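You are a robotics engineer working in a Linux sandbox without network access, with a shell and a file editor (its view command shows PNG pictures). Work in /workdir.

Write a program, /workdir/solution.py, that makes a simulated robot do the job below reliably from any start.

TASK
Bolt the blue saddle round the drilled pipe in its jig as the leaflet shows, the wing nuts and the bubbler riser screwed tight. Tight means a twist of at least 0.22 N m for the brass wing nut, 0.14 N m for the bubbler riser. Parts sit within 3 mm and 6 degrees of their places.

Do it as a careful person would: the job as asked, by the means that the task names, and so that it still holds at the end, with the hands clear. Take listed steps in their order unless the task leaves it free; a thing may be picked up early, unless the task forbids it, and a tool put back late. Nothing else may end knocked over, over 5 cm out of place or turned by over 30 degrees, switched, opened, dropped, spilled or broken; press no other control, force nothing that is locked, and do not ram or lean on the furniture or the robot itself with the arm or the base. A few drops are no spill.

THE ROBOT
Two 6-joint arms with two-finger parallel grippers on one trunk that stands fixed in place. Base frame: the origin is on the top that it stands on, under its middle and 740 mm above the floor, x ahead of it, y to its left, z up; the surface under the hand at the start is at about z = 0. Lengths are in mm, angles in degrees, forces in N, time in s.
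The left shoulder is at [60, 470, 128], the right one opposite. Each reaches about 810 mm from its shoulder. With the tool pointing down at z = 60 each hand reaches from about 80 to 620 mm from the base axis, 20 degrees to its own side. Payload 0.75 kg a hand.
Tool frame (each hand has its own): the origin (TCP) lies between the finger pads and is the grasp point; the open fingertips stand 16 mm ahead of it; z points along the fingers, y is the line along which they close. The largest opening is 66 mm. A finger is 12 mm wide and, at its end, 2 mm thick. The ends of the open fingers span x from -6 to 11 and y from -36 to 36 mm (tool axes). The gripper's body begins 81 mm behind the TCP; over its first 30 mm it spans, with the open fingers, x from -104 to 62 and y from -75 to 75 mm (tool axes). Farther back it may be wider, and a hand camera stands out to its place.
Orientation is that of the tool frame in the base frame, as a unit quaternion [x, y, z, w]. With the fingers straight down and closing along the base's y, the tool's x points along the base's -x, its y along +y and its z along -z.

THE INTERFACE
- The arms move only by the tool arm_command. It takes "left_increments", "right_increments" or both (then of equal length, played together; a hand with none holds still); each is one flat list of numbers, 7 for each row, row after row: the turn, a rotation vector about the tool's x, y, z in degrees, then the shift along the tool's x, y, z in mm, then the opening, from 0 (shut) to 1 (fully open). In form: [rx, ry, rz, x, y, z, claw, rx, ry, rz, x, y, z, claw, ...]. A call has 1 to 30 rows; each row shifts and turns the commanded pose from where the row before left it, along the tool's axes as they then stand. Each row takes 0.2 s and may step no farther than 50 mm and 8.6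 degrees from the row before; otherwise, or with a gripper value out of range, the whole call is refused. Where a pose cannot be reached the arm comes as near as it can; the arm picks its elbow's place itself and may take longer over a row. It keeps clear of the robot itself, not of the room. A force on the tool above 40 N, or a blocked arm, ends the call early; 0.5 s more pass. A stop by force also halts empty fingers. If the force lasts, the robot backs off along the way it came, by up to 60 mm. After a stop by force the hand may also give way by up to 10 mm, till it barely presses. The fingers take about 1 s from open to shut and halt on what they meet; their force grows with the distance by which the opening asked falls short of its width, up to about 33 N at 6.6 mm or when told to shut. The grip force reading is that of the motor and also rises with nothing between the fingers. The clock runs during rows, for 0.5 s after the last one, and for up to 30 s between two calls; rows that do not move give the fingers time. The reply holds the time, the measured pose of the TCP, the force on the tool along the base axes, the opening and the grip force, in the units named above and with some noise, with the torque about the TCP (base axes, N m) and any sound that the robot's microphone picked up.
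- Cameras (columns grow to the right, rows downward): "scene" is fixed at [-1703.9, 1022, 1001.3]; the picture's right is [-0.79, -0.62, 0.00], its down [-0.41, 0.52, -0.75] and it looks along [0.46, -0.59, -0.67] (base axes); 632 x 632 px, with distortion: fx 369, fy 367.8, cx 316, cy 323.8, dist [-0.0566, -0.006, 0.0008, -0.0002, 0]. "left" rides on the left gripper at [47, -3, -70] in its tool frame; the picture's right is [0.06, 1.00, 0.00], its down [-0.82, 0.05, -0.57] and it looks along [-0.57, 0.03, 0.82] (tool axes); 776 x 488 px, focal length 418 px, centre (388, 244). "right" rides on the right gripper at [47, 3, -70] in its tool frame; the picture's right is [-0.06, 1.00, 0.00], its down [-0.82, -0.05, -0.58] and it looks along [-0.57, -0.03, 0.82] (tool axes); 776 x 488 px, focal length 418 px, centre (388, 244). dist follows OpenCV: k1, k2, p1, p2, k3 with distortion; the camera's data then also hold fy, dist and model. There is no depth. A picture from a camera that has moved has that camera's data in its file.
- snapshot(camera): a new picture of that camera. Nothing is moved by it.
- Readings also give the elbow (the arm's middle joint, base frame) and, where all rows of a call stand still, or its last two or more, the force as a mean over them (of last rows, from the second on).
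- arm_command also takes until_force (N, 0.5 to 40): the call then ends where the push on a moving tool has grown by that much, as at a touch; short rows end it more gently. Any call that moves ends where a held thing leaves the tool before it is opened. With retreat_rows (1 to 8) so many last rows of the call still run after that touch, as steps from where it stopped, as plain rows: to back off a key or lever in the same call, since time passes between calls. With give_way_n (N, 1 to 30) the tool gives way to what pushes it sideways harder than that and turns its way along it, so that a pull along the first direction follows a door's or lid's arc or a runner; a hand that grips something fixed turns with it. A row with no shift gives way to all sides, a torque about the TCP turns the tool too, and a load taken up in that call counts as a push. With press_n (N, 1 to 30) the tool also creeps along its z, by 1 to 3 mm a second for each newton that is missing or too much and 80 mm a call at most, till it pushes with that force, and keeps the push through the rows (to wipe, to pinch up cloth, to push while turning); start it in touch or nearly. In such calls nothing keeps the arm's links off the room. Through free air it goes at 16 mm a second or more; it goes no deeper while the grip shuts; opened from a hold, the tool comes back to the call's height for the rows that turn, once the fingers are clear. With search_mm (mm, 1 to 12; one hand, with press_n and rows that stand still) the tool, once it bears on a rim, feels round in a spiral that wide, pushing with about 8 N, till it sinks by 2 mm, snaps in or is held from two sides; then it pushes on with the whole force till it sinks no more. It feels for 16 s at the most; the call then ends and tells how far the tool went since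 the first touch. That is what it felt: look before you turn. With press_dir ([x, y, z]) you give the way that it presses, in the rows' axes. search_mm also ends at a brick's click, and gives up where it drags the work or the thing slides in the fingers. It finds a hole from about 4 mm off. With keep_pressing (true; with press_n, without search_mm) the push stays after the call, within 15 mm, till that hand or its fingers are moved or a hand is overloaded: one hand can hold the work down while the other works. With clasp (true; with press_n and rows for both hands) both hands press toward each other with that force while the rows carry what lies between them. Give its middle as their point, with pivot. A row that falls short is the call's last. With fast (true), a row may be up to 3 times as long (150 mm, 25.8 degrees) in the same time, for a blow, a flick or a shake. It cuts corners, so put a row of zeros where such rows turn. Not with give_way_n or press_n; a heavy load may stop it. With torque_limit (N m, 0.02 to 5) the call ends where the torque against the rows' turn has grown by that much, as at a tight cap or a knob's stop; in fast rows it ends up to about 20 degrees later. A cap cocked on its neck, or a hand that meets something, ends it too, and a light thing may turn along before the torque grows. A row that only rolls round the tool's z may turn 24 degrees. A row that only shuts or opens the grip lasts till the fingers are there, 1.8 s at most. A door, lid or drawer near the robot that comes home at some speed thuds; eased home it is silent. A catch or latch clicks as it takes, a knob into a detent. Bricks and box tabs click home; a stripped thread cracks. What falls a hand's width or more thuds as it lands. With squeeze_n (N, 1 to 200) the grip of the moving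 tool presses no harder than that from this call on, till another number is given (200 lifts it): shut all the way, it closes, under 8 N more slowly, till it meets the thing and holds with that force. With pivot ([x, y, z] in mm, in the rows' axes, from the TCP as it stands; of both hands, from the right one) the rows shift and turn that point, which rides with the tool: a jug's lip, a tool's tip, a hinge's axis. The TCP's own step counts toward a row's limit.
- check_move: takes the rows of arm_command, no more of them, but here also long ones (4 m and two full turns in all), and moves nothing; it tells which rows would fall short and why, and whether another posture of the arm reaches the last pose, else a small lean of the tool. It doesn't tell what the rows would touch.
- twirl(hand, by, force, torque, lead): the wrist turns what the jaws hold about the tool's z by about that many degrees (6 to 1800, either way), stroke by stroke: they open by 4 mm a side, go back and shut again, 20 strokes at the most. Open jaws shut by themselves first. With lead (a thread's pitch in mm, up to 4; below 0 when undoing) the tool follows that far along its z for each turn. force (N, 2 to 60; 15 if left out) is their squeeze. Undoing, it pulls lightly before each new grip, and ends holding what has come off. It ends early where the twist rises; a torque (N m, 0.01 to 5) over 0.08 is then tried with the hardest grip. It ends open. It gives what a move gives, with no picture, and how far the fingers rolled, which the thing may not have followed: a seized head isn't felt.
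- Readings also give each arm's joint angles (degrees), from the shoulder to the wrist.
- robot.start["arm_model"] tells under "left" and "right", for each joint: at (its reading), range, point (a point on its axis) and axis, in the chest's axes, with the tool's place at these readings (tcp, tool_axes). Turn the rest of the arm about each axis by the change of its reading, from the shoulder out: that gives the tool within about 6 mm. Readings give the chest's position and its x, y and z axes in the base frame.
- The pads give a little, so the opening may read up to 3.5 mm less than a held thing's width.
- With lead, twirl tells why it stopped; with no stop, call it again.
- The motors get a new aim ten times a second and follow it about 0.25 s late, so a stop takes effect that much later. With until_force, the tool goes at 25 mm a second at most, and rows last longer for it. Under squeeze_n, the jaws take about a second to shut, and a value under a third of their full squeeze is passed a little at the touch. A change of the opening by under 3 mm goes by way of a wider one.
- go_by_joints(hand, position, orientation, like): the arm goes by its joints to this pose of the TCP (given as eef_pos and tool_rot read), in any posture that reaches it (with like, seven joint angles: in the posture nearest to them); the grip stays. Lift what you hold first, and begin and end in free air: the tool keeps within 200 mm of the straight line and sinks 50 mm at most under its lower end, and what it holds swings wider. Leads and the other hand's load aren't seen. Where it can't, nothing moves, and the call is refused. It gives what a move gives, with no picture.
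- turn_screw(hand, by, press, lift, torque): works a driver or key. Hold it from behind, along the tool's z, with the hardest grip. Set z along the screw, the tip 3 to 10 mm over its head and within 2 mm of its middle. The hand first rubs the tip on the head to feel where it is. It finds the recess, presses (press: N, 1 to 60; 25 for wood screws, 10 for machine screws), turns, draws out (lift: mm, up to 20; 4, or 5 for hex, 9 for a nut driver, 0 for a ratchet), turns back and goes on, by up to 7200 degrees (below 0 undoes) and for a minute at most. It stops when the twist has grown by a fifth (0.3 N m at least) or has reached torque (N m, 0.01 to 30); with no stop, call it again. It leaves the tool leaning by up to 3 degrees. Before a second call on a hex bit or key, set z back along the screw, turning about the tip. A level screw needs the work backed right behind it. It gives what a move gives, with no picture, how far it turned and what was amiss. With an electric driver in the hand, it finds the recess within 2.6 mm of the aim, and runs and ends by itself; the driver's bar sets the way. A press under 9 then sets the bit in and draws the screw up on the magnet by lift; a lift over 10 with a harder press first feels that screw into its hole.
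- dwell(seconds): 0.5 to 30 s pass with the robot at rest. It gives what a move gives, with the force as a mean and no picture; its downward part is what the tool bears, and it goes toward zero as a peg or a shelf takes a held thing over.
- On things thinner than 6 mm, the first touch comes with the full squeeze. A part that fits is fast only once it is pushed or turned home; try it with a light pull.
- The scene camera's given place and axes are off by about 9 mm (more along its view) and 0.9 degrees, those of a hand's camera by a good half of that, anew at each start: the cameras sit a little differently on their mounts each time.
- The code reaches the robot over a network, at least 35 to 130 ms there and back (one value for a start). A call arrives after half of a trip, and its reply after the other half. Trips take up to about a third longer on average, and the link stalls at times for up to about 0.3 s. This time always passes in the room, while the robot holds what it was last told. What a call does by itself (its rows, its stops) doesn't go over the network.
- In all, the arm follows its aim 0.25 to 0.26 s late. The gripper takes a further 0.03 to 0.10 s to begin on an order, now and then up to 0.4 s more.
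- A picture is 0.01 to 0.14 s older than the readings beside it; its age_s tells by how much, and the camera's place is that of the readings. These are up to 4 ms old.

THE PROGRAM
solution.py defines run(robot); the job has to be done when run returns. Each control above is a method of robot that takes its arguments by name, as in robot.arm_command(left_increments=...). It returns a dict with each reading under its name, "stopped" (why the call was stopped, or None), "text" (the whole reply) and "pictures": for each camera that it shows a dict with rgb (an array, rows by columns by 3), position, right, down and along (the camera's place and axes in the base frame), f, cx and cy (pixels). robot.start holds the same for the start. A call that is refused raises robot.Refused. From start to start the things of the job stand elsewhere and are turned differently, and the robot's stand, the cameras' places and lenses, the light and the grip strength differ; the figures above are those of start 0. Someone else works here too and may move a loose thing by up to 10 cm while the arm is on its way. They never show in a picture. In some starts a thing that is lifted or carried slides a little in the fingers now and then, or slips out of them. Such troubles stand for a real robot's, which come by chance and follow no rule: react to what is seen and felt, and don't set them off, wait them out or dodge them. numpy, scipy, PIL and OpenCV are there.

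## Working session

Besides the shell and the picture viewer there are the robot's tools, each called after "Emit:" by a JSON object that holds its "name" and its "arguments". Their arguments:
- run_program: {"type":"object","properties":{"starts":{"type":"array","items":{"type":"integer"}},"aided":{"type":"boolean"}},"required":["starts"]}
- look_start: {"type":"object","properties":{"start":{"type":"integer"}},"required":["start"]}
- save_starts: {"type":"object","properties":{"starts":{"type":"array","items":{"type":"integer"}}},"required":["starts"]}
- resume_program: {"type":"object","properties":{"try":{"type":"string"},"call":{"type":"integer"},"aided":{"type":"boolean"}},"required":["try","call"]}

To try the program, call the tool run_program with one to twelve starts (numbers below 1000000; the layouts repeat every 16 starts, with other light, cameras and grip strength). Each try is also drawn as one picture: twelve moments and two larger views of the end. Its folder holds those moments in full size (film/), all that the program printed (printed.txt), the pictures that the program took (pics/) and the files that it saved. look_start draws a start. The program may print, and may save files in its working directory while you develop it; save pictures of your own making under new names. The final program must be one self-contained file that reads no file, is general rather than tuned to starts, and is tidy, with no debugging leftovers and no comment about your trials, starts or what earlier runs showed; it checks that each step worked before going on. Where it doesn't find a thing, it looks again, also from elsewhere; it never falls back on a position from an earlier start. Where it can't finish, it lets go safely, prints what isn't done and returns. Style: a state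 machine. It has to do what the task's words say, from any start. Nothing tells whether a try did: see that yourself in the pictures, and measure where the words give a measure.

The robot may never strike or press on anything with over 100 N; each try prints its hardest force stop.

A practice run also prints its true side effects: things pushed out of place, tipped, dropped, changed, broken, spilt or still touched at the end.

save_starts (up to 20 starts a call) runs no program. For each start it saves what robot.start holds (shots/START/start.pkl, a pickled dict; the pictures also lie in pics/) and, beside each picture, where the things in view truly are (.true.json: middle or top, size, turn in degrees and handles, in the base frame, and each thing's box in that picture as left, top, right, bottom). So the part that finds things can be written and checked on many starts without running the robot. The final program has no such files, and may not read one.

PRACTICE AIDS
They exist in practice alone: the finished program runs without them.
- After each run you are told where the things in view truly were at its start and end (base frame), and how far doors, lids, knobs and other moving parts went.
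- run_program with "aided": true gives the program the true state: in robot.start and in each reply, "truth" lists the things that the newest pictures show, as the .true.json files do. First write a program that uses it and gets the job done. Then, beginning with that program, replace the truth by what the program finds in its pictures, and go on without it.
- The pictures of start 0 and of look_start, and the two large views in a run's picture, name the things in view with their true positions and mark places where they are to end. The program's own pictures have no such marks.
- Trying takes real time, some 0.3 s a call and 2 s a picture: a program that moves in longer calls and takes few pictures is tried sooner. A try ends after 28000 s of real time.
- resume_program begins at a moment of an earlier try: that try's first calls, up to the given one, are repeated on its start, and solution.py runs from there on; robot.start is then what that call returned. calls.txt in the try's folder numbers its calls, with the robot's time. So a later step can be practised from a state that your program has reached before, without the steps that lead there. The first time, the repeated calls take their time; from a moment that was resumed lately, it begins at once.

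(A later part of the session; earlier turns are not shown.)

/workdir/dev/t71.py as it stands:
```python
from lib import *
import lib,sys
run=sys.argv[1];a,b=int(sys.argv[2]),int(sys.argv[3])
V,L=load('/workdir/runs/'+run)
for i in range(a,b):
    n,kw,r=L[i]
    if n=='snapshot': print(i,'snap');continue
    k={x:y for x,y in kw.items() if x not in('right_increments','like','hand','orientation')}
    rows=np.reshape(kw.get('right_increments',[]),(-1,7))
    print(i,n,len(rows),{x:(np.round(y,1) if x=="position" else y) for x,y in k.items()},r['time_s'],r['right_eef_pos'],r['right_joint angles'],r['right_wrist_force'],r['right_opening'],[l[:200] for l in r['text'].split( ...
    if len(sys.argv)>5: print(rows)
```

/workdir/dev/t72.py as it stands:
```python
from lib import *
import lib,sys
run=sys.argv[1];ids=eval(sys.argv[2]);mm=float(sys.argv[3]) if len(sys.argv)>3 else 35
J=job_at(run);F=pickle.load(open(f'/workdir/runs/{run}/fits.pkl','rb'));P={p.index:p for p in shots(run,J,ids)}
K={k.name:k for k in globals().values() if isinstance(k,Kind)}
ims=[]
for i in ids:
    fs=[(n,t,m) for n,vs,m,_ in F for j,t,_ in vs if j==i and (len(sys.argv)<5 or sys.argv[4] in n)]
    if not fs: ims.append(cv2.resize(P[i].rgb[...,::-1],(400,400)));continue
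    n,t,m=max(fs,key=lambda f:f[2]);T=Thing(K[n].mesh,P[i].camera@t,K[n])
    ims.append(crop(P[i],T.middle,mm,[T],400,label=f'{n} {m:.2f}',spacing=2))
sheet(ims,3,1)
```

```bash
cd /workdir; sed -n '/TESTDROP grommet/,$p' runs/030_start38/out.txt | cut -c1-260 | head -70
```

```text
TESTDROP grommet 6 9 [ 304.03 -198.66  128.85]
>> check grommet 317.6
  seated grommet 0.05 0.13 [ 1.46 -0.21  0.1   0.86 -6.87 -0.  ] [ 0.47 -0.84 55.9  -0.79 -6.95 30.  ] [([273.0, -172.0, 56.0], -52.0, 53, [41.0, 72.0])]
  seated grommet 0.09 0.24 [  7.72   7.17  -8.38  24.17 -22.85  -0.16] [  6.55   6.69  47.42  18.3  -28.22  29.03] [([273.0, -172.0, 56.0], -52.0, 53, [41.0, 72.0])]
TROUBLE the grommet is not in its place
>> recover grommet 326.3
>> choose grommet 332.6
== choose grommet @ call 233 shot 63
>> review grommet 332.6
>> check pipe 332.6
  seated pipe 0.92 0.92 [ 0.06  0.25 -0.54  0.15  0.41  0.04] [-0.84 -0.45 47.03  0.07  0.06 89.97] [([299.0, -190.0, 48.0], -90.0, 0, [31.0, 65.0])]
  seated bolt 0.61 0.61 [ 0.05  0.19  0.02 -0.24  0.29  0.1 ] [40.   -0.07 35.04 -0.08 -0.23 64.33] [([340.0, -190.0, 51.0], -90.0, 0, [35.0, 66.0]), ([260.0, -190.0, 51.0], -90.0, 0, [35.0, 66.0])]
  seated bolt 0.73 0.79 [ 0.39  0.28 -0.01 -0.02  0.08 -0.52] [-39.96   0.1   34.97   0.49   0.05  60.05] [([340.0, -190.0, 51.0], -90.0, 0, [35.0, 66.0]), ([260.0, -190.0, 51.0], -90.0, 0, [35.0, 66.0])]
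>> choose pipe 332.6
== choose grommet @ call 234 shot 64
>> fetch grommet 332.6
>> find grommet 332.6
  hint grommet [ 281.32 -188.39   48.99  -42.87  -30.96    7.78] 53 0.71 0.8
  found grommet [(array([ 281.43, -188.24,   48.41,  -39.42,  -34.73,   -0.46]), 53, np.float64(0.75))]
>> fetch grommet 370.4
  grip grommet 3.4 (array([ 0. ,  0. , 17.5]), array([ 2.5,  0. , 11.5]), (np.float64(116.62517633415973), np.float64(-24.0), np.float64(0.0), np.float64(0.0)))
  pick 16 True 0.75 0.78 [ 0.34 -0.24  0.06  0.71  0.01  0.05]
  pick 2 True 0.69 0.71 [-0.25 -0.   -0.05 -0.11  0.43  0.33]
  settled [-0.77  0.46 -0.85 -0.41  0.13  0.12]
  shut 0.2 26.1 [-0.87  0.93 -0.37 -0.26  0.17  0.14]
TROUBLE the grommet is not in the hand
>> recover grommet 390.0
>> choose grommet 393.6
== choose grommet @ call 264 shot 72
>> review grommet 393.6
>> check pipe 393.6
  seated pipe 0.86 0.86 [ 1.73 -0.95  0.51 -0.   -0.39 -0.01] [ 0.9  -1.35 47.54 -0.24 -0.26 89.97] [([301.0, -191.0, 48.0], -90.0, 0, [31.0, 65.0])]
  seated bolt 0.75 0.79 [-0.08  0.03 -0.03  0.03 -0.29 -1.04] [39.92 -0.03 35.01 -0.22 -0.51 63.29] [([341.0, -190.0, 51.0], -90.0, 0, [35.0, 66.0]), ([261.0, -190.0, 51.0], -90.0, 0, [35.0, 66.0])]
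  seated bolt 0.82 0.89 [ 0.12 -0.12  0.02 -0.32 -0.11  3.81] [-39.84  -0.02  34.99   0.14   0.13  63.86] [([341.0, -190.0, 51.0], -90.0, 0, [35.0, 66.0]), ([261.0, -190.0, 51.0], -90.0, 0, [35.0, 66.0])]
>> choose pipe 393.6
== choose grommet @ call 265 shot 73
>> fetch grommet 393.6
>> find grommet 393.6
  hint grommet [ 283.21 -208.39   59.26   91.77  -65.24   -3.68] 113 0.79 0.82
  found grommet [(array([ 283.1 , -208.27,   59.49,   92.39,  -65.47,   -3.63]), 113, np.float64(0.7))]
>> fetch grommet 429.7
  grip grommet 19.8 (array([ 0. ,  0. , 17.5]), array([ 2.5,  0. , 15.5]), (np.float64(252.46618827904834), np.float64(-60.0), np.float64(0.0), np.float64(0.0)))
   ! 284 None ["right hand out of reach, approached as far as the arm can: row 20 (row 20: the arm would meet the robot's body; short by 4.0 mm and 3.0 degrees)", "right joints allow a turn about the tool's z of: [240.0, 0.0]"]
TROUBLE the arm was stopped
>> recover grommet 445.9
>> choose grommet 448.4
== choose grommet @ call 286 shot 79
>> review grommet 448.4
>> check pipe 448.4
  seated pipe 0.91 0.91 [ 0.59 -0.11 -0.11 -0.06 -0.02 -0.1 ] [ 1.5  -1.45 47.43 -0.3  -0.22 89.86] [([301.0, -191.0, 48.0], -90.0, 0, [31.0, 65.0])]
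  seated bolt 0.76 0.76 [ 0.27 -0.22  0.04  0.36  0.47 -0.63] [40.19 -0.24 35.04  0.36 -0.27 62.65] [([341.0, -190.0, 51.0], -90.0, 0, [35.0, 66.0]), ([261.0, -190.0, 51.0], -90.0, 0, [35.0, 66.0])]
  seated bolt 0.76 0.76 [ 0.41 -0.25  0.01  0.01 -0.11  0.9 ] [-39.43  -0.26  35.     0.09   0.02  64.77] [([341.0, -190.0, 51.0], -90.0, 0, [35.0, 66.0]), ([261.0, -190.0, 51.0], -90.0, 0, [35.0, 66.0])]
>> choose pipe 448.4
== choose grommet @ call 287 shot 80
>> fetch grommet 448.4
  grip grommet 24.7 (array([ 0. ,  0. , 17.5]), array([ 2.5,  0. , 15.5]), (np.float64(252.46618827904834), np.float64(-60.0), np.float64(0.0), np.float64(0.0)))
   ! 288 None ["right hand out of reach, approached as far as the arm can: row 6 (row 6: the arm would meet the robot's body; short by 12.0 mm and 1.0 degrees)", "right joints allow a turn about the tool's z of: [250.0, 0.0]"]
TROUBLE the arm was stopped
>> recover grommet 459.5
>> choose grommet 462.1
== choose grommet @ call 290 shot 80
>> review grommet 462.1
>> check pipe 462.1
  seated pipe 0.9 0.9 [-0.19 -0.04  0.09 -0.08 -0.26 -0.04] [ 1.3  -1.49 47.52 -0.56 -0.37 89.82] [([301.0, -191.0, 48.0], -90.0, 0, [31.0, 65.0])]
  seated bolt 0.8 0.8 [-0.05  0.08 -0.01  0.12 -0.01 -1.83] [40.14 -0.17 35.03  0.46 -0.34 60.82] [([341.0, -190.0, 51.0], -90.0, 0, [35.0, 66.0]), ([261.0, -190.0, 51.0], -90.0, 0, [35.0, 66.0])]
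  seated bolt 0.75 0.79 [-0.09  0.06  0.    0.02 -0.23 -1.09] [-39.52  -0.2   35.01  -0.02  -0.2   63.68] [([341.0, -190.0, 51.0], -90.0, 0, [35.0, 66.0]), ([261.0, -190.0, 51.0], -90.0, 0, [35.0, 66.0])]
>> choose pipe 462.1
== choose grommet @ call 291 shot 81
>> fetch grommet 462.1
  grip grommet 29.7 (array([ 0. ,  0. , 17.5]), array([ 2.5,  0. , 15.5]), (np.float64(252.46618827904834), np.float64(-60.0), np.float64(0.0), np.float64(0.0)))
```

```bash
cd /workdir/dev; python3 t71.py 030_start38 282 290 1 | cut -c1-420; python3 t72.py 030_start38 '66 68 69 70 71 72 76 77 78' 45 | tail -3; cat ../src/d_kin.py; grep -n "def cheapest" -A22 ../src/a_geom.py
```

```text
282 go_by_joints 0 {'position': array([ 257.1, -202.2,  165.9])} 429.7 [258.3, -203.3, 159.1] [50.5, -4.3, 0.0, 108.5, 5.0, 74.6, 72.7] [2.9, 2.0, 0.5] 65.6 []
283 snap
284 arm_command 22 {'fast': True} 445.9 [230.5, -255.4, 87.5] [73.2, -25.6, 0.0, 162.4, -96.0, 30.6, -65.7] [0.3, 3.0, -1.1] 65.6 ["right hand out of reach, approached as far as the arm can: row 20 (row 20: the arm would meet the robot's body; short by 4.0 mm and 3.0 degrees)", "right joints allow a turn about the tool's z of: [240.0, 0.0]"]
285 arm_command 5 {} 447.6 [226.0, -251.9, 140.4] [73.4, -37.6, 0.0, 156.3, -67.0, 31.8, -100.8] [-0.4, -0.6, -2.1] 65.6 ["right joints allow a turn about the tool's z of: [270.0, -70.0]"]
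286 go_by_joints 0 {'position': array([ 228. , -249.6,  146.7])} 448.4 [226.4, -252.7, 141.0] [73.4, -37.7, 0.0, 156.2, -66.9, 32.1, -99.8] [-0.4, -1.2, -0.5] 65.6 []
287 snap
288 arm_command 8 {'fast': True} 459.5 [230.6, -254.9, 100.8] [73.2, -29.0, 0.0, 161.2, -89.2, 30.4, -76.2] [0.2, 0.4, 1.8] 65.6 ["right hand out of reach, approached as far as the arm can: row 6 (row 6: the arm would meet the robot's body; short by 12.0 mm and 1.0 degrees)", "right joints allow a turn about the tool's z of: [250.0, 0.0]"]
289 arm_command 5 {} 461.1 [227.1, -252.0, 151.0] [73.2, -38.9, 0.0, 154.8, -63.2, 33.0, -106.8] [-1.6, -0.6, -2.4] 65.6 ["right joints allow a turn about the tool's z of: [280.0, -70.0]"]
# ---------------------------------------------------------------- the right arm's kinematics

SHOULDER = np.array([60.0, -470.0, 128.0])
UPPER_ARM, FOREARM, HAND = np.array([60.0, 0.0, 300.0]), 300.0, 200.0
JOINT_LOW = np.array([-175.0, -104.0, 2.0, -175.0, -105.0, -175.0])
JOINT_HIGH = np.array([175.0, 70.0, 178.0, 175.0, 126.0, 175.0])
CAMERA_MOUNT = pose(47.3, 2.8, -69.95, -26.88, -28.45, 90.24)


def forward(q):
    return (pose(*SHOULDER, rz=q[0]) @ pose(ry=q[1]) @ pose(*UPPER_ARM, ry=q[2]) @ pose(z=FOREARM, rz=q[3])
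            @ pose(ry=q[4]) @ pose(z=HAND, rz=q[5]))


def joints_for(tool):
    """Elbow-up joint angles for a tool pose; beyond its reach, those of the stretched arm."""
    wrist = tool[:3, 3] - HAND * tool[:3, 2] - SHOULDER
    upper, span = norm(UPPER_ARM), norm(wrist)
    swing = np.degrees(np.arctan2(wrist[1], wrist[0]))
    dip = np.degrees(np.arctan2(norm(wrist[:2]), wrist[2]))
    at_shoulder, at_wrist = (np.degrees(np.arccos(np.clip((a * a + span * span - b * b) / (2 * a * span), -1, 1)))
                             for a, b in ((upper, FOREARM), (FOREARM, upper)))
    lift = dip - at_shoulder - np.degrees(np.arctan2(UPPER_ARM[0], UPPER_ARM[2]))
    rest = (turn([0, 0, swing]) @ turn([0, dip + at_wrist, 0])).T @ tool[:3, :3]
    return np.r_[swing, lift, dip + at_wrist - lift, np.degrees(
        [np.arctan2(rest[1, 2], rest[0, 2]), np.arccos(np.clip(rest[2, 2], -1, 1)), np.arctan2(rest[2, 1], -rest[2, 0])])]
114:def cheapest(options, *costs):
115-    """The option with the least sum of costs, and that sum. Later costs are worked out only where they can matter."""
116-    heap = [(0.0, i, 0) for i in range(len(options))]
117-    while heap:
118-        total, i, stage = heapq.heappop(heap)
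119-        if stage == len(costs):
120-            return options[i], total
121-        total += costs[stage](options[i])
122-        if np.isfinite(total):
123-            heapq.heappush(heap, (total, i, stage + 1))
124-    return None, np.infTraceback (most recent call last):
  File "/workdir/dev/t72.py", line 3, in <module>
    run=sys.argv[1];ids=eval(sys.argv[2]);mm=float(sys.argv[3]) if len(sys.argv)>3 else 35
                        ~~~~^^^^^^^^^^^^^
  File "<string>", line 1
    66 68 69 70 71 72 76 77 78
       ^^
SyntaxError: invalid syntax
```

View /workdir/v/a.png

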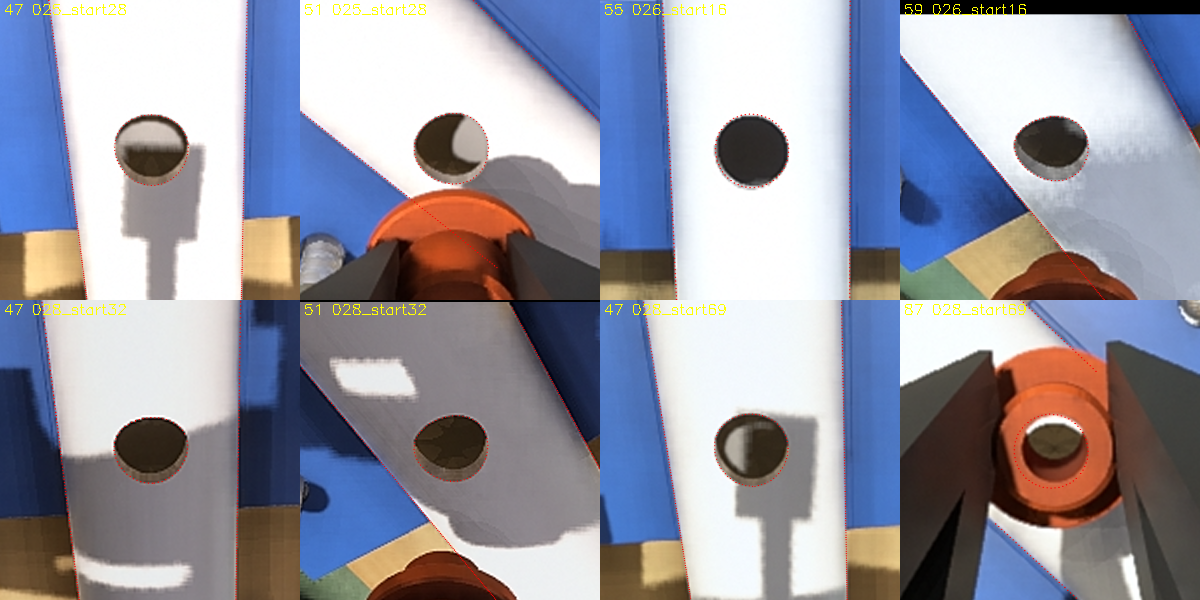

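```bash
cd /workdir/dev; python3 t72.py 030_start38 '[66,68,69,70,71,72,76,77]' 45 grommet | tail -3
```

```text
(no output)
```

View /workdir/v/a.png

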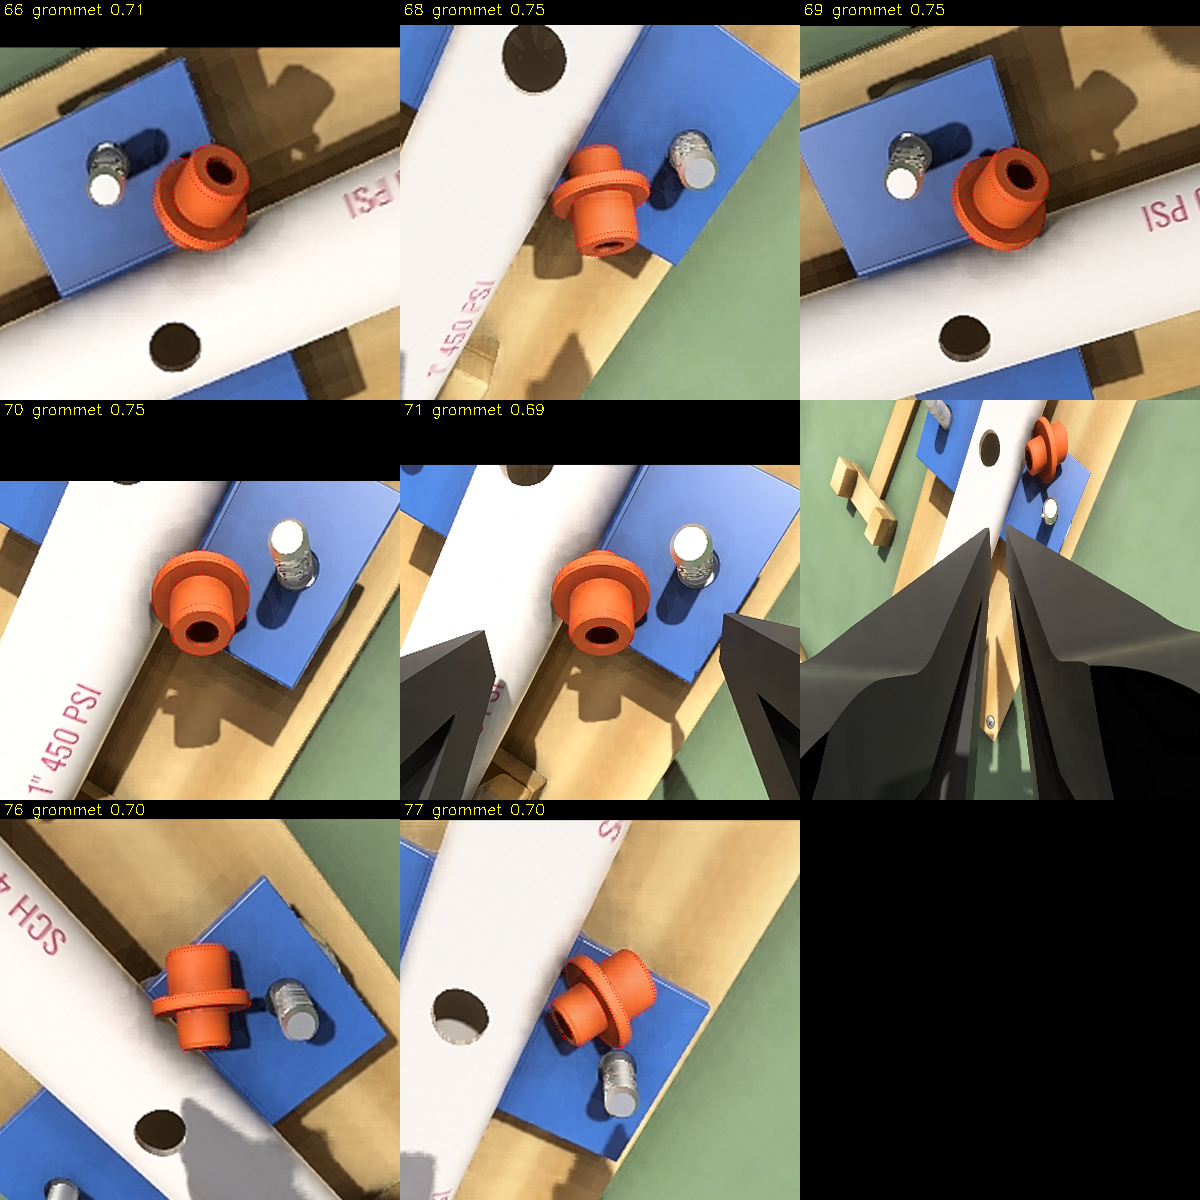

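```bash
cd /workdir; sed -n '/TESTDROP grommet/,$p' runs/030_start58/out.txt | grep -v "seated\|>> c\|>> re" | cut -c1-200 | head -50; cd dev;  python3 t72.py 030_start58 '[56,57,58,59,60,61,62,63,64]' 45 grommet | tail -3
```

```text
TESTDROP grommet 8 11 [ 306.11 -281.58  128.84]
TROUBLE the grommet is not in its place
== choose grommet @ call 210 shot 54
== choose grommet @ call 211 shot 55
>> fetch grommet 276.2
>> find grommet 276.2
  hint grommet [ 319.19 -232.11   21.02  -44.68   38.44   15.48] 59 0.71 0.71
  found grommet [(array([ 318.53, -233.11,   22.07,  -45.62,   37.96,   13.65]), 59, np.float64(0.72))]
>> fetch grommet 313.5
  grip grommet inf None
  grip grommet inf None
TROUBLE the grommet can't be gripped where it lies
== choose grommet @ call 232 shot 61
== choose grommet @ call 233 shot 62
>> fetch grommet 324.5
>> find grommet 324.5
  hint grommet [ 318.84 -232.92   20.88  -48.89   32.32    4.35] 59 0.71 0.76
  found grommet [(array([ 318.77, -232.74,   21.69,  -49.05,   32.42,    3.01]), 59, np.float64(0.75))]
>> fetch grommet 361.3
  grip grommet inf None
  grip grommet inf None
TROUBLE the grommet can't be gripped where it lies
== choose grommet @ call 253 shot 68
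== choose grommet @ call 254 shot 69
>> fetch grommet 371.8
>> find grommet 371.8
  hint grommet [ 318.63 -232.61   20.86  -44.53   37.38   15.67] 58 0.71 0.74
  found grommet [(array([ 318.74, -233.07,   21.75,  -48.79,   33.15,    4.06]), 59, np.float64(0.75))]
  hint grommet [ 318.52 -232.96   21.88  -49.29   34.09    3.09] 60 0.71 0.73
  found grommet [(array([ 318.64, -232.89,   21.73,  -49.13,   32.57,    3.07]), 59, np.float64(0.72))]
  hint grommet [340.02  94.43  14.65  36.54 133.12 -76.47] 118 0.32 0.29
  found grommet [(array([ 318.64, -232.89,   21.73,  -49.13,   32.57,    3.07]), 59, np.float64(0.72))]
  hint grommet [ 349.5   170.19   14.59 -118.31  -59.69   75.07] 115 0.31 0.25
  found grommet [(array([ 318.64, -232.89,   21.73,  -49.13,   32.57,    3.07]), 59, np.float64(0.72))]
>> fetch grommet 489.2
  grip grommet inf None
  grip grommet inf None
TROUBLE the grommet can't be gripped where it lies
== choose grommet @ call 329 shot 97
>> fetch grommet 499.9
>> find grommet 499.9
  hint grommet [ 318.77 -233.09   21.49  -52.76   27.47   -6.66] 59 0.7 0.76
  found grommet [(array([ 318.41, -233.34,   22.44,  -53.15,   26.92,   -8.38]), 60, np.float64(0.74))]
  hint grommet [ 318.9  -233.08   21.29  -55.13   20.87  -18.55] 59 0.7 0.74
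  found grommet [(array([ 318.78, -233.  ,   21.7 ,  -47.22,   34.91,    9.63]), 59, np.float64(0.76))]
  hint grommet [ 338.51 -224.13   56.94  -21.62  -89.56   -1.54] 92 0.31 0.38
  found grommet [(array([ 318.78, -233.  ,   21.7 ,  -47.22,   34.91,    9.63]), 59, np.float64(0.76)), (array([ 318.58, -233.27,   21.61,  -50.74,   31.68,    0.1 ]), 60, np.float64(0.74))]
  hint grommet [361.2   94.69  14.73  36.42 131.82 -77.94] 117 0.3 0.28
  found grommet [(array([ 318.78, -233.  ,   21.7 ,  -47.22,   34.91,    9.63]), 59, np.float64(0.76)), (array([ 318.58, -233.27,   21.61,  -50.74,   31.68,    0.1 ]), 60, np.float64(0.74))]
>> fetch grommet 622.9
```

View /workdir/v/a.png

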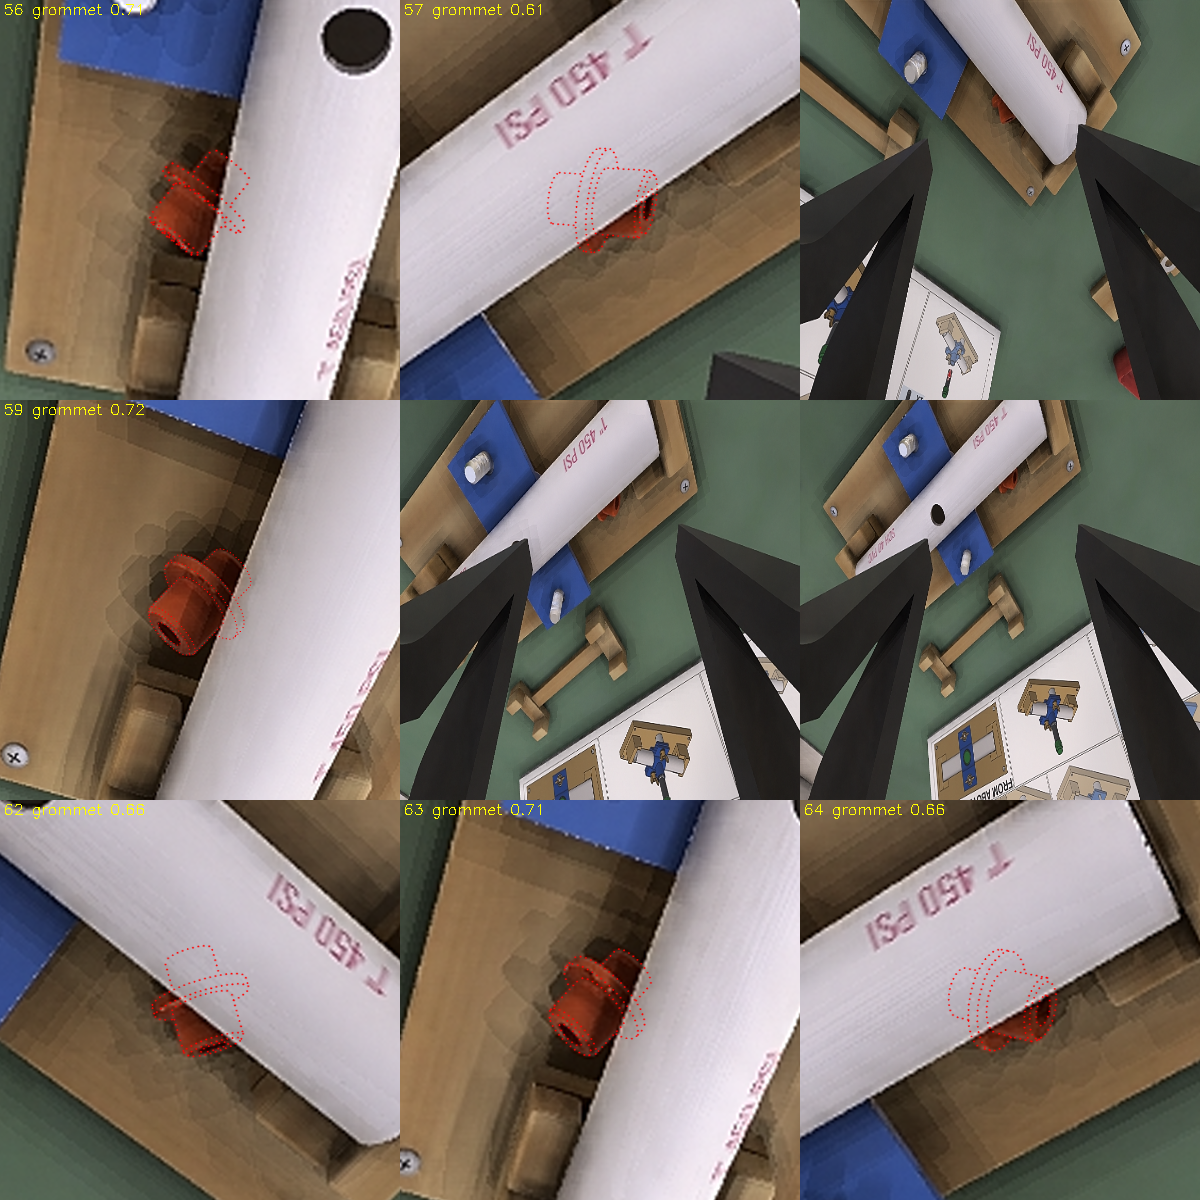

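```bash
cd /workdir/dev; cat t94.py; python3 t94.py 2>&1 | cut -c1-220 | tail -40
```

```text
from lib import *
import re
for run in sorted(glob.glob('/workdir/runs/0[12]*')):
    try: L=pickle.load(open(run+'/log.pkl','rb'));txt=open(run+'/out.txt').read()
    except Exception as e: continue
    for m in re.finditer(r'! (\d+) (stopped in row (\d+) [^\n]*held thing left)[^\n]*\n([^\n]*)',txt):
        n=int(m.group(1));name,kw,d=L[n]
        rows=len(kw.get('right_increments',[]))//7
        prev=[x for x in L[:n] if 'right_eef_pos' in x[2]][-1][2]
        print(run[14:],n,'t',d['time_s'],'row',m.group(3),'of',rows,np.round(prev['right_eef_pos']),np.round(d['right_eef_pos']),m.group(4)[:60])
016_start4 123 t 187.3 row 9 of 18 [ 159. -113.   59.] [ 206. -126.  130.] TROUBLE the lower saddle half is not in the hand
019_start3 121 t 795.9 row 3 of 4 [ 266. -191.   85.] [ 267. -189.   92.] see 0.76 [0.07 0.15 0.08 0.18 0.57 2.9 ] [-39.72  -0.03  56.
020_start1 1133 t 1412.5 row 15 of 16 [ 314. -369.   52.] [ 344. -207.  142.] TROUBLE the wing nut is not in the hand
020_start3 311 t 425.4 row 15 of 30 [ 344. -193.   91.] [ 346. -192.   91.]     drive False 5.1 -64.0 [0.03, -0.03, -0.04] [-1.2, -1.2, 
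021_start3 47 t 457.1 row 8 of 16 [ 330. -436.   50.] [ 339. -375.  139.] TROUBLE the wing nut is not in the hand
022_start8 611 t 960.0 row 3 of 3 [ 258. -186.   93.] [ 257. -184.   93.]     over -48.1 -48.1 [-0.03, -0.11, 0.06] 16.3 [([263.0, -19
024_start37 587 t 881.4 row 4 of 4 [ 319. -496.   27.] [ 322. -495.   45.] TROUBLE the grommet is not in the hand
028_start34 380 t 504.4 row 2 of 4 [ 401. -532.   26.] [ 400. -533.   26.] TROUBLE the arm was stopped
028_start36 139 t 202.9 row 10 of 10 [ 146. -132.   46.] [ 288. -180.  118.] TROUBLE the lower saddle half is not in the hand
028_start57 159 t 233.0 row 13 of 15 [ 437. -465.   58.] [ 356. -246.  130.] TROUBLE the pipe is not in the hand
028_start57 517 t 813.0 row 2 of 3 [ 342. -188.   87.] [ 341. -188.   88.] TROUBLE the arm was stopped
028_start69 377 t 508.6 row 9 of 14 [ 108. -262.   74.] [ 179. -213.  154.] TROUBLE the saddle outlet is not in the hand
```

```bash
cd /workdir; sed -n '/TESTDROP bolt/,/== choose washer/p' runs/030_start35/out.txt | grep -v "seated bolt\|>> c\|>> re\|  load\|settled" | cut -c1-190 | head -150
```

```text
TESTDROP bolt 8 14 [ 356.3  -140.27  137.88]
TROUBLE the bolt is not in the hand
== choose bolt @ call 66 shot 23
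== choose bolt @ call 66 shot 23
>> fetch bolt 110.5
>> find bolt 110.5
  hint bolt [ 264.14 -160.11  114.37  157.33  -40.34    6.44] 162 0.49 0.96
  found bolt []
  hint bolt [ 263.1  -169.84   79.2  -120.67  104.09    6.77] 159 0.49 0.76
  found bolt []
  hint bolt [ 367.35 -126.45    6.31  -34.95   91.39  -14.17] 97 0.53 0.59
  found bolt []
  hint bolt [ 367.02 -126.81   12.39  -23.1   103.24    2.74] 106 0.62 0.56
  found bolt [(array([ 367.31, -126.27,    6.32,  -34.81,   91.08,  -13.83]), 97, np.float64(0.6))]
  hint bolt [ 256.22 -179.98   33.86   11.31   11.98    0.34] 16 0.47 0.89
  found bolt [(array([ 367.31, -126.27,    6.32,  -34.81,   91.08,  -13.83]), 97, np.float64(0.6))]
  hint bolt [ 196.71 -601.05    8.03   71.35   92.39  -95.05] 97 0.44 0.58
  found bolt [(array([ 367.31, -126.27,    6.32,  -34.81,   91.08,  -13.83]), 97, np.float64(0.6))]
  hint bolt [ 164.69 -446.58    6.    -87.22   47.4    46.9 ] 95 0.36 0.56
  found bolt [(array([ 367.31, -126.27,    6.32,  -34.81,   91.08,  -13.83]), 97, np.float64(0.6)), (array([ 132.95, -395.3 ,    9.34,    1.19,   97.65,  -65.66]), 90, np.float64(0.55))]
  hint bolt [ 190.97 -563.78   31.06 -163.07  -69.03    0.39] 177 0.41 0.37
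  found bolt [(array([ 367.31, -126.27,    6.32,  -34.81,   91.08,  -13.83]), 97, np.float64(0.6)), (array([ 132.95, -395.3 ,    9.34,    1.19,   97.65,  -65.66]), 90, np.float64(0.55))]
>> fetch bolt 305.6
  grip bolt inf None
  grip bolt 36.1 (array([ 0.,  0., 20.]), array([ 2.5,  0. , 14. ]), (np.float64(30.167420181590558), np.float64(-102.0), np.float64(0.0), np.float64(0.0)))
  pick 16 True 0.54 0.6 [ 0.27 -0.07 -0.29  0.73 -0.5   0.07]
  pick 2 True 0.59 0.78 [-0.16 -0.2   0.53 -0.5   0.08  0.03]
  shut 6.2 32.8 [-1.07 -0.52 -1.5  -0.32  0.18 -0.01]
  slid? 0.34 0.39 [-1.26  0.18  2.    0.1  -0.13  0.28]
>> set_down bolt 330.3
  rest [ 340.89 -516.94    8.41  -25.77   96.24  -22.05] 98.75561052434897
  slid? 0.46 0.46 [-0.43  0.14  0.56  0.14  0.03  0.24]
== choose bolt @ call 203 shot 67
>> fetch bolt 344.0
>> find bolt 344.0
  hint bolt [ 341.2  -516.08    6.15  -24.17   94.58  -22.33] 97 0.69 0.6
  found bolt [(array([ 341.23, -516.28,    7.11,  -24.85,   94.38,  -22.39]), 97, np.float64(0.66))]
>> fetch bolt 367.6
  grip bolt 0.0 (array([ 0.,  0., 24.]), array([2.5, 0. , 9. ]), (np.int64(60), np.int64(0), np.int64(0), np.int64(0)))
  pick 16 True 0.66 0.7 [-0.62 -0.85  0.73 -0.25  0.29 13.6 ]
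  pick 2 True 0.7 0.75 [ 0.13  0.14  0.13  0.22 -0.11  2.3 ]
  shut 6.3 32.6 [ 0.52 -0.51 -0.51 -0.27  0.13  0.31]
>> fit bolt 384.6
  gate 5 (0, 0) 0 jig 0.7891837060075992 [-0.22  0.17  6.31  0.04  0.13  0.4 ]
      at [-0.05 -0.2   2.18 -0.36  0.55  0.38] [0.1, -1.7, 0.7]
      at [-0.06 -0.3  -0.36 -0.53  0.59  0.36] [-1.8, -0.4, 4.2]
== choose bolt @ call 255 shot 80
>> fetch bolt 408.2
  grip bolt inf None
  grip bolt 34.5 (array([ 0.,  0., 20.]), array([ 2.5,  0. , 12.5]), (np.float64(29.707803513001807), np.float64(-96.0), np.float64(0.0), np.float64(0.0)))
  pick 16 True 0.68 0.71 [ 0.15 -0.16 -0.26 -0.23 -0.1   0.42]
  pick 2 True 0.66 0.69 [-0.07 -0.04  0.53 -0.36  0.75  0.13]
  shut 6.3 33.5 [ 0.38  3.31 -0.54  0.43  0.13  0.04]
>> set_down bolt 429.6
  rest [ 340.79 -516.92    7.04  -25.03   93.59  -22.61] 96.00589914806706
  slid? 0.47 0.46 [-0.37  0.02  0.67 -0.04 -0.34  0.01]
== choose bolt @ call 275 shot 84
>> fetch bolt 439.1
>> find bolt 439.1
  hint bolt [ 341.69 -516.38    6.52  -24.95   94.42  -23.03] 97 0.69 0.59
  found bolt [(array([ 341.78, -516.22,    6.67,  -24.9 ,   94.57,  -22.95]), 97, np.float64(0.66))]
>> fetch bolt 462.3
  grip bolt inf None
  grip bolt 36.9 (array([ 0.,  0., 20.]), array([ 2.5,  0. , 12.5]), (np.float64(-149.90017829423275), np.float64(102.0), np.float64(0.0), np.float64(0.0)))
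  pick 16 True 0.63 0.66 [-0.54 -0.26 -0.99  0.2   0.63  0.17]
  pick 2 True 0.66 0.7 [-0.09 -0.02  0.09 -0.31 -0.21  0.13]
  shut 6.4 33.4 [ 0.67  2.14  1.1   0.03  0.68 -0.13]
>> set_down bolt 488.0
  rest [ 371.82 -517.03    7.04 -116.63  -30.86  104.82] 96.00589914806677
== choose bolt @ call 318 shot 94
>> fetch bolt 499.3
>> find bolt 499.3
  hint bolt [ 370.93 -515.98    6.43 -113.97  -36.09  105.22] 95 0.61 0.67
  found bolt [(array([ 371.04, -516.36,    6.73, -116.43,  -33.41,  105.88]), 96, np.float64(0.62))]
>> fetch bolt 522.1
  grip bolt 21.8 (array([ 0.,  0., 20.]), array([ 2.5,  0. , 15.5]), (np.float64(45.36739945228817), np.float64(-60.0), np.float64(0.0), np.float64(0.0)))
   ! 338 None ["right hand out of reach, approached as far as the arm can: row 21 (row 21: the arm would meet the robot's body; short by 19.0 mm and 0.0 degrees)", "right joints allow a turn
TROUBLE the arm was stopped
== choose bolt @ call 340 shot 100
>> fetch bolt 535.8
  grip bolt 23.8 (array([ 0.,  0., 20.]), array([ 2.5,  0. , 15.5]), (np.float64(-149.63260054771183), np.float64(54.0), np.float64(0.0), np.float64(0.0)))
  pick 16 True 0.7 0.73 [ 0.27 -0.63 -0.39  0.49 -0.09 -0.22]
  pick 2 True 0.47 0.51 [-1.02 -0.29  0.54 -1.12  0.38  0.12]
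  shut 6.0 33.6 [ 0.95 -4.24  0.28  0.54  0.12 -0.89]
>> fit bolt 559.1
  gate 5 (0, 0) 0 jig 0.798893483277425 [ 0.48  0.56  7.08  0.43 -0.22 -0.17]
      at [ 0.03 -0.34  2.2  -0.16 -0.03 -0.12] [0.7, 1.2, 2.1]
      at [-0.04 -0.54  1.24 -1.11 -0.1   0.11] [1.6, 0.9, 7.8]
      at [ 0.01 -0.6   1.17 -1.36 -0.14  0.22] [0.8, -0.5, 11.9]
  slid? 0.35 0.45 [-3.46 -0.18 13.24 -0.01 18.39  0.28]
  slid? 0.41 0.45 [ 3.21 -0.31  1.32  0.2  -4.12  0.61]
  gate 5 (0, 0) 0 jig 0.6690469924257285 [ 0.69  0.16  6.93 -0.27  0.19 -0.36]
      at [ 0.15 -0.22  0.95 -0.91  0.65 -0.36] [0.0, -0.6, 1.0]
== choose lower saddle half @ call 386 shot 109
>> fetch lower saddle half 597.8
  grip lower saddle half 1.3 (array([0. , 0. , 3.5]), array([ 2.5,  0. , 14. ]), (np.int64(-90), np.int64(0), np.int64(0), np.int64(0)))
  pick 16 True 0.88 0.89 [-0.54 -0.4   0.42  0.2   0.14  0.06]
  pick 2 True 0.85 0.82 [ 0.12 -0.03 -0.13 -0.08 -0.06 -0.06]
  shut 47.4 32.9 [ 0.59  1.2  -0.99 -0.21 -0.07  0.42]
>> fit lower saddle half 611.0
  gate 25.6 (0, 0) 0 jig 0.44555926996333983 [ 0.35  0.22 27.81  0.12  0.06 -0.23]
      at [-0.42 -0.81 22.54 -0.58  0.62 -0.25] [-0.2, -1.0, 0.9]
      at [ 0.12 -0.45 13.83 -0.17  0.22 -0.38] [0.3, 0.3, 1.6]
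      at [-0.1  -0.54  8.82  0.04  0.07  0.  ] [-0.3, 0.6, 1.3]
      at [0.54 0.07 3.12 0.13 0.03 0.05] [-0.4, 0.6, 1.2]
      at [ 1.06 -0.07  2.47  0.01 -0.07 -0.3 ] [-5.0, -3.9, 8.9]
      at [ 1.15 -0.1   2.46 -0.22  0.16 -0.28] [-5.3, -6.3, 15.0]
  seated lower saddle half 0.6 0.6 [-0.92  0.1   2.55 -0.03  1.51  0.07] [-0.92  0.12 28.05  1.2   1.18 89.78] [([300.0, -190.0, 38.0], -90.0, 3, [26.0, 51.0])]
== choose pipe @ call 418 shot 116
>> fetch pipe 633.0
  grip pipe 7.0 (array([0., 0., 0.]), array([ 2.5,  0. , 11.5]), (np.int64(0), np.int64(0), np.int64(0), np.int64(0)))
  pick 16 True 0.94 0.94 [ 1.2   0.5   0.67 -0.14 -0.04 -1.03]
  pick 2 True 0.93 0.94 [ 0.09 -0.1   0.11  0.02  0.3  -0.01]
  shut 32.5 32.8 [ 2.14  0.25  0.45  0.25 -0.25  0.33]
>> fit pipe 648.5
  gate 20 (0, 0) 0 jig 0.7701245563495779 [ 0.3   0.37 22.86  0.36 -0.13 -0.33]
      at [-0.98 -1.74 15.17 -0.72  0.74 -0.28] [-1.7, -1.2, -0.5]
      at [ 0.48 -0.76  7.87 -0.02  0.12 -0.33] [0.4, 1.9, -0.1]
      at [ 0.85 -0.06  6.17  0.13 -0.05 -0.28] [0.2, 1.1, 1.6]
  seated pipe 0.94 0.94 [-0.64 -0.42  2.08  0.   -0.38  0.16] [-0.65 -0.4  49.68 -0.3  -0.3  89.83] [([299.0, -191.0, 50.0], -90.0, 1, [34.0, 67.0])]
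== choose grommet @ call 447 shot 123
>> fetch grommet 671.3
  grip grommet 0.0 (array([ 0. ,  0. , 17.5]), array([ 2.5,  0. , 11.5]), (np.int64(75), np.int64(0), np.int64(0), np.int64(0)))
  pick 16 True 0.77 0.8 [-0.33  0.33  0.73  0.38 -0.11 -2.05]
  pick 2 True 0.8 0.82 [-0.1   0.23 -0.19  0.59  0.1  -1.33]
  shut 12.6 32.9 [ 1.45  0.46 -0.39  0.18  0.16 -0.39]
>> fit grommet 686.2
TESTDROP grommet 9 11 [ 296.58 -176.87  128.47]
  seated grommet 0.28 0.28 [-4.7  -0.75  0.73 -1.67 14.93 -0.03] [-5.48 -1.03 56.53  0.7  15.05 15.05] [([296.0, -192.0, 72.0], 155.0, 30, [55.0, 89.0])]
  seated grommet 0.76 0.76 [  1.71   0.57   6.5   15.49 -25.58 -18.96] [  0.96   0.13  62.3   11.22 -27.57  -4.14] [([296.0, -192.0, 72.0], 155.0, 30, [55.0, 89.0])]
TROUBLE the grommet sits badly
== choose grommet @ call 472 shot 129
  seated pipe 0.95 0.95 [-0.13 -0.    0.2   0.05  0.   -0.03] [-0.79 -0.4  49.88 -0.26 -0.34 89.8 ] [([299.0, -191.0, 50.0], -90.0, 1, [34.0, 67.0])]
== choose grommet @ call 473 shot 130
>> fetch grommet 711.4
  grip grommet 1.0 (array([ 0. ,  0. , 17.5]), array([ 2.5,  0. , 11.5]), (np.float64(24.258641107792705), np.float64(12.0), np.float64(0.0), np.float64(0.0)))
  pick 16 True 0.76 0.78 [ 0.31 -0.13  0.18 -0.86 -1.7   1.47]
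  pick 2 True 0.57 0.52 [ 0.29 -0.39 -0.79 -0.38  0.68 -1.37]
  shut 12.4 33.4 [-0.46 -0.15 -0.3  -0.07  0.18 -0.23]
>> fit grommet 730.0
  seated pipe 0.85 0.85 [ 0.34  0.01 -0.11  0.72  0.02 -0.21] [-0.45 -0.4  49.78  0.3  -0.9  89.59] [([299.0, -191.0, 50.0], -90.0, 2, [31.0, 70.0])]
  gate 8.5 (0, 0) [-0. -0.] jig 0.8369909344198537 [ 0.8   0.34 10.2  -0.23 -0.14 -0.04]
      at [ 1.86 -0.25  8.42 -0.56 -0.27  0.13] [-0.3, -2.3, 4.5]
      at [ 0.82  0.21  2.19 -1.02  0.39  0.02] [-1.6, -0.4, 3.3]
  gate 2.5 (0, 0) [-0. -0.] jig 0.8273326796364195 [ 0.01  0.45  4.45 -0.16  0.25  0.16]
      at [ 0.26  0.33  2.64 -0.41  0.35  0.22] [-0.7, -1.0, 3.5]
      at [ 0.44  0.44  2.32 -0.57  0.36  0.22] [-1.9, -2.1, 8.3]
  gate 2.5 (0, 0) [-0. -0.] jig 0.8298943371190404 [ 0.09  0.46  4.05 -0.09  0.16  0.18]
      at [ 0.29  0.77  2.55 -0.09  0.15  0.16] [-3.1, -3.0, 5.2]
      at [ 0.47  0.78  2.43 -0.25  0.17  0.17] [-1.9, -1.9, 9.4]
```

```bash
cd /workdir; sed -n '/>> fit bolt 559/,/== choose washer/p' runs/030_start35/out.txt | grep "seated\|TROUBLE\|==" | cut -c1-250 | head -40; cd dev; python3 t72.py 030_start35 '[104,105,106,107,108,113,114,115,122]' 60 | tail -3
```

```text
  seated bolt 0.46 0.46 [-0.52 -0.02  0.01 -0.53  1.16 12.75] [ -40.52   -0.01   35.01   -1.72   -0.71 -165.72] [([259.0, -191.0, 55.0], -125.0, 10, [39.0, 72.0]), ([340.0, -190.0, 51.0], -88.0, 0, [35.0, 66.0])]
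  seated bolt 0.59 0.59 [-0.17  0.47 -0.05  0.54 -0.34 -9.71] [ 39.88   0.32  34.96   0.25  -0.55 -11.43] [([259.0, -191.0, 55.0], -125.0, 10, [39.0, 72.0]), ([340.0, -190.0, 51.0], -88.0, 0, [35.0, 66.0])]
== choose lower saddle half @ call 386 shot 109
  seated lower saddle half 0.6 0.6 [-0.92  0.1   2.55 -0.03  1.51  0.07] [-0.92  0.12 28.05  1.2   1.18 89.78] [([300.0, -190.0, 38.0], -90.0, 3, [26.0, 51.0])]
  seated bolt 0.75 0.75 [-0.01  0.02 -0.    0.09 -0.01 -1.98] [ 39.87   0.34  34.96   0.33  -0.56 -13.41] [([260.0, -190.0, 55.0], -127.0, 3, [40.0, 71.0]), ([340.0, -190.0, 51.0], -88.0, 0, [35.0, 66.0])]
  seated bolt 0.8 0.8 [ 0.82 -0.13  0.06  0.12  1.14  3.04] [ -39.71   -0.16   35.07   -3.26   -0.32 -162.66] [([260.0, -190.0, 55.0], -127.0, 3, [40.0, 71.0]), ([340.0, -190.0, 51.0], -88.0, 0, [35.0, 66.0])]
== choose pipe @ call 418 shot 116
  seated pipe 0.94 0.94 [-0.64 -0.42  2.08  0.   -0.38  0.16] [-0.65 -0.4  49.68 -0.3  -0.3  89.83] [([299.0, -191.0, 50.0], -90.0, 1, [34.0, 67.0])]
  seated bolt 0.7 0.7 [-0.15 -0.07  0.03  0.14  0.19 -0.87] [ 39.72   0.28  34.99   0.45  -0.36 -14.28] [([260.0, -190.0, 55.0], -127.0, 3, [40.0, 71.0]), ([340.0, -190.0, 51.0], -89.0, 0, [35.0, 66.0])]
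  seated bolt 0.6 0.6 [-1.01  0.92  0.28 -1.18 -1.57 -0.95] [ -40.69    0.78   35.35   -1.34   -2.36 -163.65] [([260.0, -190.0, 55.0], -127.0, 3, [40.0, 71.0]), ([340.0, -190.0, 51.0], -89.0, 0, [35.0, 66.0])]
== choose grommet @ call 447 shot 123
  seated grommet 0.28 0.28 [-4.7  -0.75  0.73 -1.67 14.93 -0.03] [-5.48 -1.03 56.53  0.7  15.05 15.05] [([296.0, -192.0, 72.0], 155.0, 30, [55.0, 89.0])]
  seated grommet 0.76 0.76 [  1.71   0.57   6.5   15.49 -25.58 -18.96] [  0.96   0.13  62.3   11.22 -27.57  -4.14] [([296.0, -192.0, 72.0], 155.0, 30, [55.0, 89.0])]
TROUBLE the grommet sits badly
== choose grommet @ call 472 shot 129
  seated pipe 0.95 0.95 [-0.13 -0.    0.2   0.05  0.   -0.03] [-0.79 -0.4  49.88 -0.26 -0.34 89.8 ] [([299.0, -191.0, 50.0], -90.0, 1, [34.0, 67.0])]
  seated bolt 0.58 0.58 [-0.03 -0.05  0.   -0.    0.21 -0.4 ] [ 39.69   0.23  34.99   0.42  -0.15 -14.69] [([260.0, -190.0, 55.0], -127.0, 3, [40.0, 71.0]), ([340.0, -190.0, 51.0], -89.0, 0, [35.0, 66.0])]
  seated bolt 0.75 0.79 [ 0.15 -0.42 -0.02  0.49  0.42  0.62] [ -40.55    0.36   35.33   -1.81   -1.56 -163.03] [([260.0, -190.0, 55.0], -127.0, 3, [40.0, 71.0]), ([340.0, -190.0, 51.0], -89.0, 0, [35.0, 66.0])]
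== choose grommet @ call 473 shot 130
  seated pipe 0.85 0.85 [ 0.34  0.01 -0.11  0.72  0.02 -0.21] [-0.45 -0.4  49.78  0.3  -0.9  89.59] [([299.0, -191.0, 50.0], -90.0, 2, [31.0, 70.0])]
TROUBLE the grommet does not go in
== choose grommet @ call 590 shot 144
  seated pipe 0.0 0.0 [ 0.  0.  0.  0. -0.  0.] [-0.45 -0.4  49.78  0.3  -0.9  89.59] [([299.0, -191.0, 50.0], -90.0, 5, [32.0, 69.0])]
  seated pipe 0.91 0.91 [-0.15 -0.35  0.19 -1.13 -4.8   0.12] [-0.61 -0.75 49.96 -4.42 -3.67 89.68] [([299.0, -191.0, 50.0], -90.0, 5, [32.0, 69.0])]
  seated bolt 0.0 0.0 [-0.  0. -0.  0. -0.  0.] [ 39.69   0.23  34.99   0.42  -0.15 -14.69] [([260.0, -190.0, 55.0], -130.0, 3, [40.0, 71.0]), ([340.0, -190.0, 51.0], -90.0, 0, [35.0, 66.0])]
  seated bolt 0.0 0.0 [ 0.  0.  0. -0.  0. -0.] [ -40.55    0.36   35.33   -1.81   -1.56 -163.03] [([260.0, -190.0, 55.0], -130.0, 3, [40.0, 71.0]), ([340.0, -190.0, 51.0], -90.0, 0, [35.0, 66.0])]
== choose grommet @ call 597 shot 147
  seated pipe 0.9 0.9 [ 0.03  0.    0.03 -0.27 -0.01 -0.15] [-0.57 -0.75 49.99 -4.64 -3.46 89.54] [([299.0, -191.0, 50.0], -90.0, 5, [32.0, 69.0])]
TROUBLE the grommet does not go in
== choose grommet @ call 725 shot 167
  seated pipe 0.0 0.0 [ 0. -0.  0.  0. -0. -0.] [-0.57 -0.75 49.99 -4.64 -3.46 89.54] [([299.0, -191.0, 50.0], -90.0, 12, [30.0, 71.0])]
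  seated pipe 0.81 0.81 [-0.02 -1.06  0.18  1.1  -6.64  0.1 ] [-0.62 -1.8  50.17 -9.11 -9.43 89.27] [([299.0, -191.0, 50.0], -90.0, 12, [30.0, 71.0])]
  seated bolt 0.0 0.0 [ 0.  0. -0.  0.  0.  0.] [ 39.69   0.23  34.99   0.42  -0.15 -14.69] [([260.0, -190.0, 55.0], -136.0, 3, [39.0, 71.0]), ([340.0, -190.0, 51.0], -90.0, 0, [35.0, 66.0])]
  seated bolt 0.0 0.0 [ 0.  0.  0.  0.  0. -0.] [ -40.55    0.36   35.33   -1.81   -1.56 -163.03] [([260.0, -190.0, 55.0], -136.0, 3, [39.0, 71.0]), ([340.0, -190.0, 51.0], -90.0, 0, [35.0, 66.0])]
== choose grommet @ call 732 shot 170
  seated pipe 0.9 0.9 [-0.16  0.7  -0.37 -0.13  0.27  0.17] [-0.76 -1.1  49.8  -8.98 -9.14 89.47] [([299.0, -191.0, 50.0], -90.0, 12, [30.0, 71.0])]
  seated grommet 0.71 0.71 [ 1.08 -0.04 -0.1  -0.42 -1.56 -0.02] [-3.03 -1.19 55.7  -1.22 -1.17 59.31] [([297.0, -191.0, 67.0], -158.0, 1, [56.0, 78.0])]
  seated bolt 0.65 0.65 [-0.3  -0.34 -0.04 -0.01 -0.52  0.85] [ 39.37  -0.1   34.95   0.47  -0.67 -13.83] [([260.0, -190.0, 51.0], -147.0, 0, [35.0, 66.0]), ([340.0, -190.0, 51.0], -90.0, 0, [35.0, 66.0])]
  seated bolt 0.7 0.71 [ 0.33 -0.51 -0.03  1.44 -0.94  1.68] [ -40.24   -0.16   35.29   -0.1     0.21 -161.36] [([260.0, -190.0, 51.0], -147.0, 0, [35.0, 66.0]), ([340.0, -190.0, 51.0], -90.0, 0, [35.0, 66.0])]
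== choose saddle outlet @ call 805 shot 186
```

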